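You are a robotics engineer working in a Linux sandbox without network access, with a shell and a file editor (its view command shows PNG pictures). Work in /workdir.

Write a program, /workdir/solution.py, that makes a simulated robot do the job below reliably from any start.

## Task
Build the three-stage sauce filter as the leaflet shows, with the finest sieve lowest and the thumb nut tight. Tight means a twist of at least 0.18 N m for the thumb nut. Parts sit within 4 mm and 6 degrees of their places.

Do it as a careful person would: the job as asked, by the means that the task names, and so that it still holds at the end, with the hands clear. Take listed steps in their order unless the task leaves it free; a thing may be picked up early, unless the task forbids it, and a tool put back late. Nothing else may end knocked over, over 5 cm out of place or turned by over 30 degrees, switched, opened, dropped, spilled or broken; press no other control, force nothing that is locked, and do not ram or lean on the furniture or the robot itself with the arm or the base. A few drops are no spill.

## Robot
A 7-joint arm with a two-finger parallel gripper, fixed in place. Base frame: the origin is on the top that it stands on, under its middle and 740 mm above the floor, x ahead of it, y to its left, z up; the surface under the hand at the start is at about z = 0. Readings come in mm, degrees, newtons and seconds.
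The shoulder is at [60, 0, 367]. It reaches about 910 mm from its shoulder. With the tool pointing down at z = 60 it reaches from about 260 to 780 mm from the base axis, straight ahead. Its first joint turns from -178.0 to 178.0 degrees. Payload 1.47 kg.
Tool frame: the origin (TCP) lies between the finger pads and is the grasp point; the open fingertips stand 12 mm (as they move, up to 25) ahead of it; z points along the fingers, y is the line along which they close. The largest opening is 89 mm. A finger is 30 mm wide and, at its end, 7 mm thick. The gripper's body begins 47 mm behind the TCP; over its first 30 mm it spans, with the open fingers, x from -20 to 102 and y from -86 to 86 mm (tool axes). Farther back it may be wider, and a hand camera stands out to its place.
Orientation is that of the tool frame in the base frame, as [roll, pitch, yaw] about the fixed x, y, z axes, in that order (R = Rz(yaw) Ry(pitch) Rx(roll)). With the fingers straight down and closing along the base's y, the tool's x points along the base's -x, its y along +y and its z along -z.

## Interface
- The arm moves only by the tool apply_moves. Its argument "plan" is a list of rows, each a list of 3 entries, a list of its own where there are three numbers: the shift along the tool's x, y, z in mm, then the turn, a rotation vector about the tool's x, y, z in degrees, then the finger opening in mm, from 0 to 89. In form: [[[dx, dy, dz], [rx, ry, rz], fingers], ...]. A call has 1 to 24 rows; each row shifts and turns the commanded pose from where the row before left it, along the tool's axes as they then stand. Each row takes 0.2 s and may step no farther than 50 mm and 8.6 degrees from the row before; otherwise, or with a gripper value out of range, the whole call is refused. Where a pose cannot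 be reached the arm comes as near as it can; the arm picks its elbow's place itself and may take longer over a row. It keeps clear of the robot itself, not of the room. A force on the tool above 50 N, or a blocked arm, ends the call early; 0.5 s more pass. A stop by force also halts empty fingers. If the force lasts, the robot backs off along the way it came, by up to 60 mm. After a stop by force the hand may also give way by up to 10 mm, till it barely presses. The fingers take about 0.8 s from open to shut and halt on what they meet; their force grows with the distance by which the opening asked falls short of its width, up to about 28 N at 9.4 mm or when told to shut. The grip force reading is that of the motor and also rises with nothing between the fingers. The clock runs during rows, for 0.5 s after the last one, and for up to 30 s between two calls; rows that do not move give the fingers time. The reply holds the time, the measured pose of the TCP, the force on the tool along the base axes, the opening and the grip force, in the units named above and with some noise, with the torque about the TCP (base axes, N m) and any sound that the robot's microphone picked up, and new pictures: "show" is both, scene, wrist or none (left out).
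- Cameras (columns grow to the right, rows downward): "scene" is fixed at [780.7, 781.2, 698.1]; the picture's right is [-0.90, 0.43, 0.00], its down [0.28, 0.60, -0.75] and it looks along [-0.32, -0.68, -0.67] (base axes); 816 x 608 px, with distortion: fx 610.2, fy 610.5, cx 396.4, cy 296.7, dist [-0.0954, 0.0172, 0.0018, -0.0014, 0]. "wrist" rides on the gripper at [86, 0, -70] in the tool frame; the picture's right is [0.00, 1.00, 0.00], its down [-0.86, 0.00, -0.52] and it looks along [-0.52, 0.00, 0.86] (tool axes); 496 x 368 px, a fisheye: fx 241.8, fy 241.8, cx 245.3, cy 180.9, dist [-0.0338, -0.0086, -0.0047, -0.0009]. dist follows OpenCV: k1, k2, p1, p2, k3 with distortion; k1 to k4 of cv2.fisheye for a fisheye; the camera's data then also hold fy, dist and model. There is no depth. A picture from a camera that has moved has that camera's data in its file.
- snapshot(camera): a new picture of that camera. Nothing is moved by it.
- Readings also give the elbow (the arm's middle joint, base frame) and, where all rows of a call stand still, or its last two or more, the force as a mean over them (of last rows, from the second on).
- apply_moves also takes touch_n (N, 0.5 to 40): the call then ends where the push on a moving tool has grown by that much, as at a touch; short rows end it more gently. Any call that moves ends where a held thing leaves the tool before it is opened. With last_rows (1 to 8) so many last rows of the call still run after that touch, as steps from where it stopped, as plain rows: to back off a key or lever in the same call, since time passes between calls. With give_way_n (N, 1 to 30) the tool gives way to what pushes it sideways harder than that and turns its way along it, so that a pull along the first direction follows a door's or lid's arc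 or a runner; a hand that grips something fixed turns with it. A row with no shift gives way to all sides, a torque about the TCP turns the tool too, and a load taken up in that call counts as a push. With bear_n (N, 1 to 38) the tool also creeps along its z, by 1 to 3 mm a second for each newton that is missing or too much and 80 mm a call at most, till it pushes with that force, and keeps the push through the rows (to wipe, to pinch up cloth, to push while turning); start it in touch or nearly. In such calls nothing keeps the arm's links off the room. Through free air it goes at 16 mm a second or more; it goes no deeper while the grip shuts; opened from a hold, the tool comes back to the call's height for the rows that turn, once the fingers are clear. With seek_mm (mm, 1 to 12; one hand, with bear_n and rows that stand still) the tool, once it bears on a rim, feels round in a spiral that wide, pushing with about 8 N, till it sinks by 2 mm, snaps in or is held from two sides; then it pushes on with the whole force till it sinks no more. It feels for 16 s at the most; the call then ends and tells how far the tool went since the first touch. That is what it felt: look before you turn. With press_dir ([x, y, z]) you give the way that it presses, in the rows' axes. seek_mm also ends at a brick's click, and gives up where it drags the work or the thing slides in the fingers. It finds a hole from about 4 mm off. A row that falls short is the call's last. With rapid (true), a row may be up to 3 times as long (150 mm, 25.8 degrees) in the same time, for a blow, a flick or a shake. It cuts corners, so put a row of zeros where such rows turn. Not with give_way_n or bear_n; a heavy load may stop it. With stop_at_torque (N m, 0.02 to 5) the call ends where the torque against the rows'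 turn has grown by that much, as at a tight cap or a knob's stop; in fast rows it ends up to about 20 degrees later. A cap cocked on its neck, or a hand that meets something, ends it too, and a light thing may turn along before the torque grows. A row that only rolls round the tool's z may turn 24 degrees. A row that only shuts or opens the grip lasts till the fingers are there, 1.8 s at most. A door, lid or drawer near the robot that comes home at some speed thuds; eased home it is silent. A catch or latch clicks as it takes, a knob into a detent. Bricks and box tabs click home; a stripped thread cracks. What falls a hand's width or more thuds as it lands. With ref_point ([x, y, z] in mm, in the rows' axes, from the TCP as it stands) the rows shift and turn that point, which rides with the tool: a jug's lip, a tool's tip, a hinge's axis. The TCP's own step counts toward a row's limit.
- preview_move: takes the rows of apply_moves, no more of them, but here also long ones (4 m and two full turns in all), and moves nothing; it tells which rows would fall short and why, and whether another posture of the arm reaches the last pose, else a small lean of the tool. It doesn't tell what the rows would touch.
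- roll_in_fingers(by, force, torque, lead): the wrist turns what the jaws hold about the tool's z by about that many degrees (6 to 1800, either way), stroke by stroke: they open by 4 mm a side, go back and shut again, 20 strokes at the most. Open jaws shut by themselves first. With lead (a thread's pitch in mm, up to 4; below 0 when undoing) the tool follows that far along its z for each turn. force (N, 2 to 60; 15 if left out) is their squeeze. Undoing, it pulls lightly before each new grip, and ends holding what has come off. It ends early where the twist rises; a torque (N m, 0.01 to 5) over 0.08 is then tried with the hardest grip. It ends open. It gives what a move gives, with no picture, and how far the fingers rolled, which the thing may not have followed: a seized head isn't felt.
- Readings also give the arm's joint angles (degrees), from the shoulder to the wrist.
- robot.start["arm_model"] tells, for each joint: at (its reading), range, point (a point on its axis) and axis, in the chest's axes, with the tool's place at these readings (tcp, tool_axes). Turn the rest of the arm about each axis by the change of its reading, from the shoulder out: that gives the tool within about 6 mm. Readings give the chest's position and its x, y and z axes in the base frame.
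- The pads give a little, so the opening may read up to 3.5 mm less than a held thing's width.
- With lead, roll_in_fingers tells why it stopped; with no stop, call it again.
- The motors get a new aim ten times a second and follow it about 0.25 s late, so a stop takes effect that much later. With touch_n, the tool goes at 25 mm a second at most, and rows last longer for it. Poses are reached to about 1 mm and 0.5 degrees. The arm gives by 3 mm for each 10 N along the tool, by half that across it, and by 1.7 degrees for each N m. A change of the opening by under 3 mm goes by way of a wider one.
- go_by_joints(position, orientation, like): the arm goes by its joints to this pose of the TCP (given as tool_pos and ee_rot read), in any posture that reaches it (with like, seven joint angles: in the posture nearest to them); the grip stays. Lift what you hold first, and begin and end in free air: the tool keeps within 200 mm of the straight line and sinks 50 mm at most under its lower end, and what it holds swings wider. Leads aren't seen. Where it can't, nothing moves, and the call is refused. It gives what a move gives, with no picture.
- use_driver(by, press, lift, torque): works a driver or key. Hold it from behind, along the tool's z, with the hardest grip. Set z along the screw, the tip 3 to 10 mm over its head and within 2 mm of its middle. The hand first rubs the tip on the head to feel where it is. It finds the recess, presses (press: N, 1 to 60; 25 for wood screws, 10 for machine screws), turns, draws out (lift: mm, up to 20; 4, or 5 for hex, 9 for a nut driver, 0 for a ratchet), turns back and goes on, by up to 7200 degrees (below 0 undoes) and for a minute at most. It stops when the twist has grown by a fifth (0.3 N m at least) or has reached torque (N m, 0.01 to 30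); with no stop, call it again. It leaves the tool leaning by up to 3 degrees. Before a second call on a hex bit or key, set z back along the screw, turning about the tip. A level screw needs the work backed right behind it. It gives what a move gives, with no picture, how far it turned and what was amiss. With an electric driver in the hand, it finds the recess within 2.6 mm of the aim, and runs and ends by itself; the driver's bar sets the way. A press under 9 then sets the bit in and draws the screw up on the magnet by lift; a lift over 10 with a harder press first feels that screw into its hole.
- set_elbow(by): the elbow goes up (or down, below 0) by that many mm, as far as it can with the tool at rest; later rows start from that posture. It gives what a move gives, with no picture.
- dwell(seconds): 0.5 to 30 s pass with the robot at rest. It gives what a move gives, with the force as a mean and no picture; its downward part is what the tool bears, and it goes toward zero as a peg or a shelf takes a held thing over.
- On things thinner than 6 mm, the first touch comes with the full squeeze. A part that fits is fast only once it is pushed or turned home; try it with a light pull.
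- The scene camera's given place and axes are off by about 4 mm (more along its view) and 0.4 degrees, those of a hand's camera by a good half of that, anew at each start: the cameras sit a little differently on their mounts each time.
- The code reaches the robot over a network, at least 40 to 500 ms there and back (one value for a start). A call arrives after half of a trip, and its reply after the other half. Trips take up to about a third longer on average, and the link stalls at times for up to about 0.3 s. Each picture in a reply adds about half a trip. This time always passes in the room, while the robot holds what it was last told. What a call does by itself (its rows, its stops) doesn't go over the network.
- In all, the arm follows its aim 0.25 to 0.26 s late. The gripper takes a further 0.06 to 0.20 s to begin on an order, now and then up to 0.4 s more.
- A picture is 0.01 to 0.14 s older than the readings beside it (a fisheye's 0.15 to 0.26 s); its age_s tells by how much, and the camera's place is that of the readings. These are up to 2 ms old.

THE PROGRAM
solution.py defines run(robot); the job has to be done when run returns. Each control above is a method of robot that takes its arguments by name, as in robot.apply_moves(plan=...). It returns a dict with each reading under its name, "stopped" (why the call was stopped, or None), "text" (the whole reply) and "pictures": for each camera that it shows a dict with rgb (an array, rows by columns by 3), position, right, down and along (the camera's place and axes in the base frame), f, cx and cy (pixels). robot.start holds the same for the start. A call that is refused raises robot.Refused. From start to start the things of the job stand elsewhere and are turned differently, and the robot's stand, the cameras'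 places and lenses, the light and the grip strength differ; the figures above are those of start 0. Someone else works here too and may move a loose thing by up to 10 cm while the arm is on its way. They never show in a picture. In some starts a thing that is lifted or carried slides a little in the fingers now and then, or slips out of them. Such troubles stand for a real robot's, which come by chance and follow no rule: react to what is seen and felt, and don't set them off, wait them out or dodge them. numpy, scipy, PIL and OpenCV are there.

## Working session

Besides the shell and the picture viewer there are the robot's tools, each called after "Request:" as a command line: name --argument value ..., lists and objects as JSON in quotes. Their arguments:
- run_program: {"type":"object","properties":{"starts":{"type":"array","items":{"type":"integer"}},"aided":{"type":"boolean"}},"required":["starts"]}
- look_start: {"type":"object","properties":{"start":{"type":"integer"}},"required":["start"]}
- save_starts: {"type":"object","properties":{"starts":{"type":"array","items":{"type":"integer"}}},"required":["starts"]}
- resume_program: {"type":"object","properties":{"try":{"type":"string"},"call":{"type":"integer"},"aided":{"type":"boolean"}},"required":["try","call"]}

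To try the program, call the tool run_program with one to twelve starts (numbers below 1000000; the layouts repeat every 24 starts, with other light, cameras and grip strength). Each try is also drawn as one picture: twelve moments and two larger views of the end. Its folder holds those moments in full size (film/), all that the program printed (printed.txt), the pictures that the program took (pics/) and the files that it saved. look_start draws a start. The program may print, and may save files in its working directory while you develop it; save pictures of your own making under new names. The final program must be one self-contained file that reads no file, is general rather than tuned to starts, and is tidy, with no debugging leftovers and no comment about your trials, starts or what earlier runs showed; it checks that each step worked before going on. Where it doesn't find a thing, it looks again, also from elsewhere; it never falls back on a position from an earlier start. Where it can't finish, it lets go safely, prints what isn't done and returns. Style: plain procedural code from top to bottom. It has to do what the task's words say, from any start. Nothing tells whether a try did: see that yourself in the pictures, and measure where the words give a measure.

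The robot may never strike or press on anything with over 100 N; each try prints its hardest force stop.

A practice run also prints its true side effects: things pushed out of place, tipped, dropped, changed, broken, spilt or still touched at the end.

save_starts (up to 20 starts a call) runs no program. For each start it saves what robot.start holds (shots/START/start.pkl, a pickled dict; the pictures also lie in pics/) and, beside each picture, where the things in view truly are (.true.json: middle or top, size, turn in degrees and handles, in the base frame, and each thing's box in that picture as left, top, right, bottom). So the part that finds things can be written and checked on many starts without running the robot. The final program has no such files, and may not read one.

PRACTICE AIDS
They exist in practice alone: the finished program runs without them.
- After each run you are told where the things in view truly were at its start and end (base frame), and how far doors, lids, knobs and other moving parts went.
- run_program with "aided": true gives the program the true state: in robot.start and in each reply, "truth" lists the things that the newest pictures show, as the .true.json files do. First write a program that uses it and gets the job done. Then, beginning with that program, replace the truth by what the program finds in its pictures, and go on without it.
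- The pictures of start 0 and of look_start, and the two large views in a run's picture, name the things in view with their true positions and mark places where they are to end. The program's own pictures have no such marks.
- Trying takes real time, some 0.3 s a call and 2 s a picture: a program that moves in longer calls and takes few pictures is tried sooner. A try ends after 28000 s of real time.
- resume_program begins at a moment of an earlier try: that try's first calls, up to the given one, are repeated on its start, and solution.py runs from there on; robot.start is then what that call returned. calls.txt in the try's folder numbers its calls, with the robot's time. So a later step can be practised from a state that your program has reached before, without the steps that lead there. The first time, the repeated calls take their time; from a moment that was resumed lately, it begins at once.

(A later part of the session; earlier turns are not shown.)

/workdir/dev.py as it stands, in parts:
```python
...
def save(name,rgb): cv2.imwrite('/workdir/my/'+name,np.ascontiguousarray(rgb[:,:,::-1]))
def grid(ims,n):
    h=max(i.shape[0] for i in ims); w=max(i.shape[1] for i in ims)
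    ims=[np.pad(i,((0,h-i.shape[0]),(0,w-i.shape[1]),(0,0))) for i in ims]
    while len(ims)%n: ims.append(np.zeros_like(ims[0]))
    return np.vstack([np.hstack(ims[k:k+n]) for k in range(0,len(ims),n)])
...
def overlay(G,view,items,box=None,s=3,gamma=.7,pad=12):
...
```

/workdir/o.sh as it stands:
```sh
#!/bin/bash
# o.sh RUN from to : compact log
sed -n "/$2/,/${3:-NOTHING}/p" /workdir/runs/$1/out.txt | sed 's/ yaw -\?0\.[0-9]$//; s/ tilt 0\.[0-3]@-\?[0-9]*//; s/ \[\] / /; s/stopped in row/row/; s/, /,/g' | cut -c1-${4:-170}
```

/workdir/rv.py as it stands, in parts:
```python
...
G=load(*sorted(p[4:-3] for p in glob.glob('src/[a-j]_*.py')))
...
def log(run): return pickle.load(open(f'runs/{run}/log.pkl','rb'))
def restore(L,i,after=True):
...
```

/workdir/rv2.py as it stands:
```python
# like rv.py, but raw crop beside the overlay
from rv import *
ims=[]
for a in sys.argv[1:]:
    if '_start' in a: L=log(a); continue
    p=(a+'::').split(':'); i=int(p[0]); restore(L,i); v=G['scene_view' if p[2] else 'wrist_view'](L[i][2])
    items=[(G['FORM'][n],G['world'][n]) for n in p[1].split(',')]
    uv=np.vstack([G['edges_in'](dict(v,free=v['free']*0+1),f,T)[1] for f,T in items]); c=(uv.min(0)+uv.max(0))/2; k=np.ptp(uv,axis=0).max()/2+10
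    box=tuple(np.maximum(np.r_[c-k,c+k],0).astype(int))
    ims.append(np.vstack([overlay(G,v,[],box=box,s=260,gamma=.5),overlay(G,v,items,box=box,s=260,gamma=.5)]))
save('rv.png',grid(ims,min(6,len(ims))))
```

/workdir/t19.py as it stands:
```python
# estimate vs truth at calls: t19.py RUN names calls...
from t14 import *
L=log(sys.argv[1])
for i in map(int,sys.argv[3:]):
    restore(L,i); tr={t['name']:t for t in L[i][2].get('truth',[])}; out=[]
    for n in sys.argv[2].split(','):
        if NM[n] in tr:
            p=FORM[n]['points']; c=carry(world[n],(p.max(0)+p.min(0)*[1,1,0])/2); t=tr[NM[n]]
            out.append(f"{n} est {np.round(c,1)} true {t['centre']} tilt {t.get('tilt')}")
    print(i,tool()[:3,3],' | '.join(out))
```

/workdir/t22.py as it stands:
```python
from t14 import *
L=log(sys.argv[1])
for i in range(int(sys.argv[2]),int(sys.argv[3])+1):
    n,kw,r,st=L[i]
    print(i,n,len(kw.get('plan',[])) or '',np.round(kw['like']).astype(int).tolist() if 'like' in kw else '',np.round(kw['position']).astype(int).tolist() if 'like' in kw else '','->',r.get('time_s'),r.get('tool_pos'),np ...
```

```bash
cd /workdir; ./o.sh 014_start61 "find jar" | cut -c1-150; python t22.py 014_start61 10 49 | cut -c1-170
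```

```text
#11 t21 find jar 0.47 [199.2,54.2,12.6] tilt 0.9@79
#11 t21 aside sleeve 23.74 [429.8,-161.5,23.9] tilt 103.3@135 yaw 135.1
#13 t56 track sleeve 0.53 [431.5,-154.2,39.9] tilt 111.5@136 yaw 136.2
#13 t56 aside sleeve 16.45 [376.3,-101.6,9.8] tilt 68.5@-44 yaw 136.4
#13 t56 route  2.45 
#16 t64 track sleeve 0.50 [377.3,-102.3,11.9] tilt 73.5@-43 yaw 136.7
#16 t64 aside sleeve 17.18 [377.3,-102.3,11.9] tilt 73.5@-43 yaw -42.8
#18 t68 track sleeve 0.48 [375.7,-101.3,10.8] tilt 73.7@-43 yaw -42.7
#19  ! row 3: the force on the tool passed its limit at 50 N (the readings are from after the stop) [-0.4,0.0,1.6]
#20 t71 close sleeve 0.44 [376.3,-101.4,12.3] tilt 73.7@-43 yaw -42.1
#21  ! row 2: touch [0.6,-0.1,1.8]
#21 t73 blocked sleeve 0.00 [-39.4,0.2,-43.4] tilt 0.9@-12
#22 t74 aside sleeve 17.86 [378.7,-103.6,13.2] tilt 73.3@-43 yaw -42.7
#22 t74 route  3.00 
#25 t82 track sleeve 0.67 [380.0,-105.6,17.8] tilt 81.1@-42 yaw -42.6
#25 t82 aside sleeve 21.13 [380.0,-105.6,17.8] tilt 81.1@-42 yaw -42.3
#25 t82 route  1.83 
#28 t91 track sleeve 0.52 [377.1,-102.1,11.4] tilt 73.5@-43 yaw -42.0
#29 t93 close sleeve 0.53 [377.6,-102.4,11.8] tilt 73.8@-43 yaw -41.7
#30  ! row 2: touch [-1.7,0.7,1.7]
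#30 t94 blocked sleeve 0.00 [-13.8,-2.0,-47.2] tilt 2.4@-8
#31 t96 aside sleeve 18.31 [376.0,-101.2,10.5] tilt 74.0@-43 yaw -43.0
#31 t96 route  0.16 
#34 t104 track sleeve 0.67 [380.3,-105.3,11.9] tilt 73.6@-42 yaw -43.1
#35  ! row 4: the force on the tool passed its limit at 50 N (the readings are from after the stop) [-0.3,-0.9,0.1]
#36 t107 close sleeve 0.70 [380.0,-105.3,16.5] tilt 80.4@-42 yaw -43.5
#37  ! row 2: touch [-0.8,0.7,3.6]
#37 t108 blocked sleeve 0.00 [47.2,-0.1,-37.7] tilt 7.2@178
#38 t109 aside sleeve 21.91 [380.0,-105.3,16.7] tilt 80.6@-42 yaw -42.3
#40 t114 track sleeve 0.63 [379.2,-104.5,12.1] tilt 76.9@-43 yaw -42.4
#41 t116 close sleeve 0.68 [379.0,-104.3,16.2] tilt 78.8@-42 yaw -42.1
#42  ! row 2: touch [0.6,0.7,-0.2]
#42 t118 blocked sleeve 0.00 [17.1,-1.1,-30.8]
#43 t119 aside sleeve 18.30 [379.6,-104.8,13.4] tilt 75.0@-43 yaw -42.5
#43 t119 route  7.88 
#46 t126 track sleeve 0.53 [379.9,-104.8,14.1] tilt 72.8@-43 yaw -42.2
#47 t128 close sleeve 0.53 [380.2,-105.5,14.4] tilt 72.8@-43 yaw -42.1
#48  ! row 10: touch [-0.1,0.1,-0.3]
#48 t132 blocked sleeve 0.00 [-1.7,-0.6,-0.8] tilt 0.4@-17
Not done: the sleeve could not be taken. Still to fit: jar,sleeve,arm,nut,funnel,blue,yellow,red,cup,plate,lid.
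10 go_by_joints  [-21, 26, -7, 85, 3, 69, -76] [598, -265, 310] -> 20.3 [598.0, -265.9, 309.3] [-21, 27, -6, 84, 3, 70, -76] 
11 apply_moves 1   -> 21.3 [597.8, -265.5, 309.7] [-21, 26, -6, 85, 3, 69, -76] 
12 go_by_joints  [-17, 3, -3, 155, -4, 19, -152] [393, -125, 127] -> 53.9 [392.3, -124.7, 126.7] [-21, 2, 1, 156, -5, 19, -151] 
13 apply_moves 1   -> 55.5 [392.7, -124.9, 126.6] [-21, 3, 1, 155, -5, 19, -151] 
14 go_by_joints  [-36, 12, 12, 125, 0, 65, -68] [412, -149, 190] -> 60.8 [411.6, -148.9, 190.2] [-34, 12, 10, 125, 1, 66, -68] 
15 go_by_joints  [-33, 41, 5, 97, 8, 89, 12] [425, -148, 135] -> 63.3 [424.6, -147.6, 135.8] [-33, 40, 4, 98, 9, 89, 12] 
16 apply_moves 1   -> 64.2 [424.4, -147.5, 135.8] [-33, 40, 4, 98, 9, 89, 12] 
17 go_by_joints  [-33, 37, 6, 102, 7, 84, 12] [426, -148, 135] -> 67.4 [426.2, -148.0, 134.9] [-33, 37, 6, 102, 7, 84, 12] 
18 apply_moves 1   -> 68.3 [426.1, -147.7, 135.0] [-33, 37, 6, 102, 7, 84, 12] 
19 apply_moves 4   -> 70.3 [427.7, -149.1, 105.9] [-33, 40, 6, 102, 7, 79, 12] stopped in row 3: the force on the tool 
20 apply_moves 1   -> 71.3 [427.7, -149.1, 106.0] [-33, 40, 6, 102, 7, 80, 12] 
21 apply_moves 14   -> 72.8 [428.5, -149.8, 104.7] [-33, 40, 6, 102, 7, 79, 12] stopped in row 2: the force on the tool 
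22 apply_moves 3   -> 74.1 [426.8, -147.6, 176.8] [-33, 32, 6, 102, 8, 88, 13] 
23 go_by_joints  [-64, 39, 43, 101, -9, 90, -152] [428, -149, 190] -> 80.0 [427.6, -149.2, 189.6] [-64, 39, 43, 101, -9, 90, -152] 
24 go_by_joints  [-62, 45, 40, 102, -12, 85, -152] [428, -149, 136] -> 81.0 [427.8, -148.6, 136.0] [-62, 45, 40, 101, -12, 85, -152] 
25 apply_moves 1   -> 82.2 [427.9, -148.6, 135.8] [-62, 45, 40, 102, -12, 85, -152] 
26 go_by_joints  [-44, 21, 20, 104, 3, 94, -72] [420, -140, 260] -> 87.1 [420.1, -140.1, 259.9] [-43, 21, 19, 104, 4, 94, -72] 
27 go_by_joints  [-30, 27, 4, 115, 7, 69, 12] [427, -149, 137] -> 89.7 [427.0, -148.7, 136.7] [-30, 27, 4, 115, 7, 69, 12] 
28 apply_moves 1   -> 90.7 [427.2, -148.8, 137.0] [-30, 26, 4, 115, 7, 69, 12] 
29 apply_moves 4   -> 92.9 [426.1, -145.5, 96.3] [-28, 25, 4, 125, 7, 51, 12] 
30 apply_moves 11   -> 94.2 [426.0, -145.2, 96.2] [-28, 25, 4, 125, 7, 51, 12] stopped in row 2: the force on the tool 
31 apply_moves 3   -> 95.6 [425.4, -146.4, 168.6] [-28, 15, 3, 125, 7, 61, 13] 
32 go_by_joints  [-41, 23, 16, 112, 2, 80, -72] [418, -139, 190] -> 99.7 [417.9, -139.2, 190.5] [-38, 23, 14, 112, 3, 80, -73] 
33 go_by_joints  [-62, 45, 40, 102, -12, 84, -152] [425, -147, 133] -> 102.2 [424.9, -146.7, 132.7] [-61, 45, 39, 102, -11, 84, -152] 
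34 apply_moves 1   -> 103.5 [425.0, -146.6, 132.6] [-61, 45, 39, 102, -11, 84, -152] 
35 apply_moves 4   -> 105.7 [431.8, -152.3, 100.8] [-60, 48, 37, 101, -14, 80, -152] stopped in row 4: the force on the tool 
36 apply_moves 1   -> 106.7 [431.7, -152.3, 101.0] [-60, 49, 37, 101, -14, 81, -152] 
37 apply_moves 14   -> 108.1 [431.6, -152.0, 101.4] [-59, 49, 37, 100, -14, 82, -152] stopped in row 2: the force on the tool 
38 apply_moves 3   -> 109.4 [433.8, -152.2, 171.5] [-61, 42, 40, 98, -9, 90, -153] 
39 go_by_joints  [-66, 34, 43, 115, -13, 69, -152] [427, -148, 137] -> 112.6 [427.5, -148.4, 136.6] [-64, 34, 41, 115, -13, 69, -152] 
40 apply_moves 1   -> 113.8 [427.3, -148.2, 136.5] [-64, 34, 42, 115, -13, 69, -152] 
41 apply_moves 4   -> 116.0 [421.5, -145.6, 87.3] [-64, 36, 39, 121, -17, 57, -151] 
42 apply_moves 10   -> 117.5 [421.7, -145.0, 84.5] [-64, 36, 39, 122, -17, 55, -150] stopped in row 2: the force on the tool 
43 apply_moves 3   -> 118.8 [422.6, -144.7, 155.3] [-68, 26, 44, 122, -10, 64, -154] 
44 go_by_joints  [-51, 12, 23, 127, 8, 64, -84] [407, -143, 190] -> 122.7 [407.6, -142.4, 190.5] [-51, 11, 23, 127, 8, 64, -84] 
45 go_by_joints  [-35, 13, 3, 135, 20, 47, -12] [404, -165, 137] -> 125.0 [403.9, -165.1, 137.5] [-35, 13, 3, 135, 20, 48, -12] 
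46 apply_moves 1   -> 126.2 [403.9, -164.9, 137.4] [-35, 13, 3, 135, 20, 48, -12] 
47 apply_moves 4   -> 128.5 [414.8, -155.7, 91.6] [-34, 20, 4, 136, 24, 37, -14] 
48 apply_moves 10   -> 131.9 [418.1, -147.5, 55.3] [-34, 26, 6, 136, 27, 31, -16] stopped in row 10: the force on the tool
49 apply_moves 3   -> 133.4 [406.8, -163.1, 124.1] [-35, 14, 3, 137, 22, 42, -13] 
```

```bash
cd /workdir; ./o.sh 014_start58 "find jar" | grep -v "route\|touch\|track\|level\|mate" | cut -c1-100 | head -120
```

```text
#11 t23 find jar 0.47 [197.3,68.7,9.6] tilt 1.0@130
#11 t23 aside sleeve 16.31 [401.2,-78.7,11.4] tilt 73.5@-49 yaw 130.9
#15 t60 close sleeve 0.53 [403.0,-78.6,13.8] tilt 72.5@-49 yaw 131.0
#17 t65 shut sleeve 27.10 [-45.9,-0.1,51.2] tilt 119.9@0 yaw -179.9
#20 t72 grip sleeve 0.78 [-0.1,-0.1,0.5]
#22 t76 put sleeve 0.00 [388.2,-305.6,1.1] yaw 30.0
#24 t78 aside nut 17.18 [457.5,-21.1,10.5] tilt 66.9@-44 yaw -43.7
#28 t89 close nut 0.50 [458.9,-20.7,13.2] tilt 68.1@-43 yaw -42.7
#30 t93 shut nut 32.40 [-11.8,0.0,35.3] tilt 130.1@-0 yaw -22.5
#32  ! None [('heard','thud')] [0.7,0.7,-1.1]
The nut slipped out of the fingers.
#33  ! row 2: the held thing left the tool [-0.6,0.6,0.5]
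#35 t102    search nut 0.53 [366.2,364.8,4.6] tilt 61.4@-88 yaw 1.9
#35 t102 aside nut 14.64 [366.0,365.6,2.8] tilt 60.6@-87 yaw -87.3
#38 t113 close nut 0.52 [366.9,356.4,10.2] tilt 55.8@-87 yaw -86.8
#40 t117 shut nut 24.10 [-8.7,0.0,35.6] tilt 140.0@-0
#42 t119 aside nut 11.97 [366.6,360.7,7.2] tilt 55.7@-87 yaw -86.7
#45 t126 close nut 0.35 [366.8,358.0,4.2] tilt 54.3@-86 yaw -85.9
#47 t131 shut nut 34.20 [-2.7,-0.0,34.5] tilt 160.0@0
#51 t137 grip nut 0.08 [-0.0,-0.1,-0.0]
#53 t140 put nut 0.00 [344.7,246.5,6.4] yaw -90.1
#55 t143 plan jar 3.18 [196.9,69.0,10.0]
#57 t149    search nut 0.47 [336.7,213.3,20.7] tilt 62.4@-83 yaw 6.5
#58 t152 close jar 0.52 [198.5,68.8,10.9] tilt 1.2@125
#60 t156 shut jar 53.10 [14.4,0.0,39.5] tilt 150.0@-180 yaw 33.8
#64 t164 grip jar 0.54 [-0.1,-0.1,-5.7]
#65 t166 grip jar 0.61 [0.0,-0.3,-0.0]
#66 t168 pushed jar 1.47 [-0.2,0.4,1.5] yaw 60.1
#69 t172 free jar 0.54 [-0.4,2.3,1.2]
#69 t172 plan sleeve 0.64 [388.2,-305.6,1.1] yaw 30.0
#72 t178 close sleeve 0.68 [387.4,-305.7,0.0] yaw 28.9
#74 t183 shut sleeve 26.90 [10.2,-0.0,75.6] tilt 170.1@180 yaw -75.3
#77 t187 grip sleeve 0.55 [0.0,0.1,0.3]
#78 t189 grip sleeve 0.57 [0.1,-0.1,0.1]
#80 t198 pushed sleeve 21.59 [0.7,-0.4,21.6] yaw -164.0
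#81  ! row 2: it sank and bears again,or is held from two sides [0.0,-0.7,1.3]
#81 t207 sought sleeve 0.21 [-0.7,-0.4,0.2] tilt 0.7@173 yaw -164.6
#84 t211 free sleeve 0.42 [-0.6,-3.6,-0.9] tilt 1.6@96
#84 t211 plan arm 1.43 [266.3,187.8,10.0] yaw -50.4
#88 t219 close arm 0.69 [266.4,188.4,10.0] yaw -50.5
#90 t224 shut arm 26.30 [2.8,-0.0,35.4] tilt 170.0@179 yaw 90.1
#93 t228 grip arm 0.71 [0.1,-0.4,0.2]
#94 t230 grip arm 0.70 [-0.0,-0.2,-0.1]
#95 t232 pushed arm 24.73 [-0.3,-0.1,24.7]
#96  ! row 2: it sank and bears again,or is held from two sides [-1.4,0.9,1.1]
#96 t236 sought arm 0.23 [-0.4,-1.7,0.2]
#99 t240 free arm 0.64 [-1.0,-1.0,1.1] tilt 1.8@32
#99 t240 aside nut 12.04 [335.9,212.9,20.9] tilt 61.8@-81 yaw -80.6
#102 t248    search nut 0.61 [335.1,220.7,-0.8] tilt 4.7@16
#102 t248 plan nut 1.64 [336.8,221.2,-0.0]
#106 t255 close nut 0.42 [331.5,224.0,0.0]
#108 t260 shut nut 33.60 [0.8,0.0,30.0] tilt 179.8@-117 yaw 135.0
#111 t265 grip nut 0.31 [0.1,-0.0,0.1]
#112 t267 grip nut 0.28 [-0.0,-0.1,0.0]
#113 t269 pushed nut 8.37 [-0.8,0.5,8.4] yaw 45.2
#114 t286 sought nut 8.17 [-0.8,3.6,8.2] yaw 44.4
#116 t293 pull nut 0.18 [1.2,3.0,10.2] yaw -92.6
#120 t300 grip nut 0.29 [0.3,0.2,-0.0]
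#121 t301 grip nut 0.24 [0.1,-0.0,0.1]
#122 t303 pushed nut 8.37 [0.8,-0.1,8.4] yaw 44.6
#123 t320 sought nut 8.48 [3.3,0.2,8.5] tilt 0.5@-68 yaw 43.5
#125 t327 pull nut 0.41 [3.8,-1.9,10.5] tilt 0.9@127 yaw -93.1
#129 t334 grip nut 0.29 [0.3,0.1,0.0]
#130 t335 grip nut 0.25 [0.1,-0.0,0.1]
#131 t337 pushed nut 8.17 [0.0,-0.3,8.2] yaw 45.1
#132 t355 sought nut 8.17 [3.3,0.1,8.2] yaw 43.9
#134 t361 pull nut -0.03 [3.2,-1.5,11.3] tilt 0.5@156 yaw -92.7
#138 t368 grip nut 0.28 [0.4,0.2,0.0]
#139 t369 grip nut 0.25 [0.2,-0.0,0.1]
#140 t371 pushed nut 8.37 [0.9,-0.1,8.4] yaw 44.9
#141 t389 sought nut 8.18 [0.2,3.0,8.2] tilt 0.4@-14 yaw 44.0
#143 t395 pull nut 0.35 [1.7,2.7,11.2] tilt 0.7@167 yaw -92.8
#148 t403 grip nut 0.26 [0.3,0.1,0.1]
#150 t406 put nut 0.00 [386.7,-305.5,0.4] yaw 105.2
#152 t409 plan nut 1.22 [386.7,-305.5,0.4] yaw 105.2
#155 t413 close nut 0.45 [386.4,-305.2,0.0] yaw 105.2
#157 t418 shut nut 33.70 [0.0,0.0,30.2] tilt 179.9@-135 yaw 135.1
#161 t425 grip nut 0.30 [0.4,0.2,0.0]
#162 t427 grip nut 0.29 [0.1,-0.0,0.1]
#163 t429 pushed nut 8.20 [0.1,0.4,8.2] yaw 45.1
#164 t446 sought nut 8.20 [2.8,1.0,8.2] tilt 0.7@-57 yaw 44.6
#166 t453 pull nut 0.30 [4.1,-1.1,11.8] tilt 1.4@140 yaw -92.8
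#170 t459 grip nut 0.27 [0.2,-0.0,0.1]
#171 t461 grip nut 0.25 [-0.0,-0.2,0.1]
#172 t463 pushed nut 8.20 [-0.7,-0.2,8.2] tilt 0.5@1 yaw 45.8
#173 t480 sought nut 8.20 [-0.6,2.6,8.2] tilt 0.6@-31 yaw 44.6
#175 t487 pull nut 0.58 [0.4,2.0,9.6] tilt 0.8@163 yaw -92.2
#179 t493 grip nut 0.27 [0.3,0.1,0.1]
#180 t495 grip nut 0.25 [0.1,-0.2,0.2]
#181 t497 pushed nut 8.40 [-1.1,-0.1,8.4] tilt 0.4@56 yaw 45.0
#182 t514 sought nut 8.00 [1.3,0.1,8.0] tilt 0.5@-54 yaw 43.9
#184 t521 pull nut 0.22 [2.3,-2.1,10.2] tilt 0.7@132 yaw -92.9
#188 t527 grip nut 0.27 [0.5,0.2,0.1]
#189 t529 grip nut 0.25 [0.3,0.0,0.2]
#190 t531 pushed nut 8.40 [-0.3,-0.1,8.4] yaw 45.6
#191 t548 sought nut 8.10 [2.3,0.3,8.1] yaw 44.7
#193 t555 pull nut 0.34 [3.2,-2.0,10.3] yaw -92.5
#198 t561 grip nut 0.25 [0.1,-0.1,0.1]
#200 t565 put nut 0.00 [395.8,-315.3,0.3] yaw 105.2
#202 t568 plan nut 1.22 [395.8,-315.3,0.3] yaw 105.2
#205 t572 close nut 0.45 [395.4,-315.5,-0.0] yaw 105.1
#207 t577 shut nut 33.50 [-0.2,0.0,30.9] tilt 179.9@-135 yaw 135.1
#211 t584 grip nut 0.29 [0.4,0.2,0.1]
#212 t585 grip nut 0.26 [0.2,-0.0,0.1]
#213 t588 pushed nut 8.50 [0.0,0.2,8.5] yaw 44.8
#214 t605 sought nut 8.30 [2.7,1.5,8.3] tilt 0.4@-45 yaw 45.0
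#216 t611 pull nut -0.17 [3.2,-1.0,10.4] tilt 0.9@150 yaw -93.2
#220 t618 grip nut 0.29 [0.4,0.1,0.1]
#221 t619 grip nut 0.26 [0.2,-0.0,0.2]
#222 t621 pushed nut 8.40 [-0.2,-0.3,8.4] yaw 44.6
#223 t639 sought nut 8.20 [1.4,0.3,8.2] tilt 0.7@-65 yaw 43.2
#225 t645 pull nut 0.10 [2.0,-3.1,10.8] tilt 1.0@148 yaw -93.5
#229 t652 grip nut 0.28 [0.4,0.1,0.1]
#230 t653 grip nut 0.27 [0.2,-0.2,0.1]
#231 t656 pushed nut 8.30 [-0.3,0.5,8.3] yaw 44.9
#232 t673 sought nut 8.20 [-0.4,3.6,8.2] tilt 0.4@-45 yaw 44.6
#234 t680 pull nut 0.22 [0.4,3.2,10.6] tilt 0.6@177 yaw -92.7
#238 t686 grip nut 0.28 [0.4,0.0,0.1]
#239 t688 grip nut 0.23 [0.1,-0.2,0.2]
#240 t690 pushed nut 8.30 [-1.0,1.0,8.3] yaw 44.8
```

```bash
cd /workdir; python t19.py 014_start58 nut 28 35 38 45 51 57 102 106 112 155 2>&1 | cut -c1-140;  python rv2.py 014_start58 35:nut 38:nut 45:nut 51:nut 106:nut 112:nut; cp my/rv.png my/rv_a.png; python t19.py 014_start61 sleeve 13 16 18 25 34 47; python - <<'E'
from rv import *
L=log('014_start61')
a=cv2.imread('my/rv_a.png')[:,:,::-1]
ims=[]
for i,c in ((18,'scene'),(20,'wrist'),(34,'scene'),(47,'wrist')):
    restore(L,i); v=G[c+'_view'](L[i][2]); uv=G['project'](v,np.array([420,-135,70.])); k=90 if c=='scene' else 150
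    box=tuple(np.maximum(np.r_[uv-k,uv+k],0).astype(int)); ims.append(overlay(G,v,[(G['FORM'][n],G['world'][n]) for n in ('sleeve',)],box=box,s=390,gamma=.55))
save('rv.png',grid([a,grid(ims,4)],1))
E
```

```text
28 [484.2 -25.8  81.6] nut est [466.3 -27.5  17. ] true [466.0, -27.0, 15.0] tilt 63
35 [338.8 263.7 193.8] nut est [366.5 355.7   8.4] true [367.0, 352.0, 12.0] tilt 180
38 [368.  340.5  77.3] nut est [367.2 351.2  13.7] true [367.0, 352.0, 12.0] tilt 180
45 [367.3 332.8  77. ] nut est [367.2 353.3   9.1] true [367.0, 352.0, 12.0] tilt 180
51 [345.3 255.3  73.4] nut est [345.3 246.1  51.5] true [345.0, 248.0, 54.0] tilt 124
57 [206.2  74.7 140.4] nut est [337.6 203.   26.3] true [334.0, 221.0, 12.0] tilt 180
102 [363.7 191.  134.6] nut est [336.9 221.2  11.4] true [334.0, 221.0, 12.0] tilt 180
106 [333.5 222.9  69.1] nut est [331.6 223.8  11.4] true [334.0, 221.0, 12.0] tilt 180
112 [ 517.1 -110.5  166.8] nut est [ 517.5 -110.   148.3] true [515.0, -113.0, 148.0] tilt 180
155 [ 386.  -304.1   71.3] nut est [ 386.5 -305.2   11.4] true [388.0, -302.0, 12.0] tilt 180
13 [ 392.7 -124.9  126.6] sleeve est [ 403.9 -127.9   24.9] true [409.0, -131.0, 24.0] tilt 73
16 [ 424.4 -147.5  135.8] sleeve est [ 406.1 -129.1   23.5] true [409.0, -131.0, 24.0] tilt 73
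18 [ 426.1 -147.7  135. ] sleeve est [ 404.6 -128.1   22.2] true [409.0, -131.0, 24.0] tilt 73
25 [ 427.9 -148.6  135.8] sleeve est [ 409.9 -132.8   24.2] true [409.0, -131.0, 24.0] tilt 73
34 [ 425.  -146.6  132.6] sleeve est [ 409.3 -131.8   23.5] true [409.0, -131.0, 24.0] tilt 73
47 [ 414.8 -155.7   91.6] sleeve est [ 408.8 -131.6   26.4] true [409.0, -131.0, 24.0] tilt 73
```

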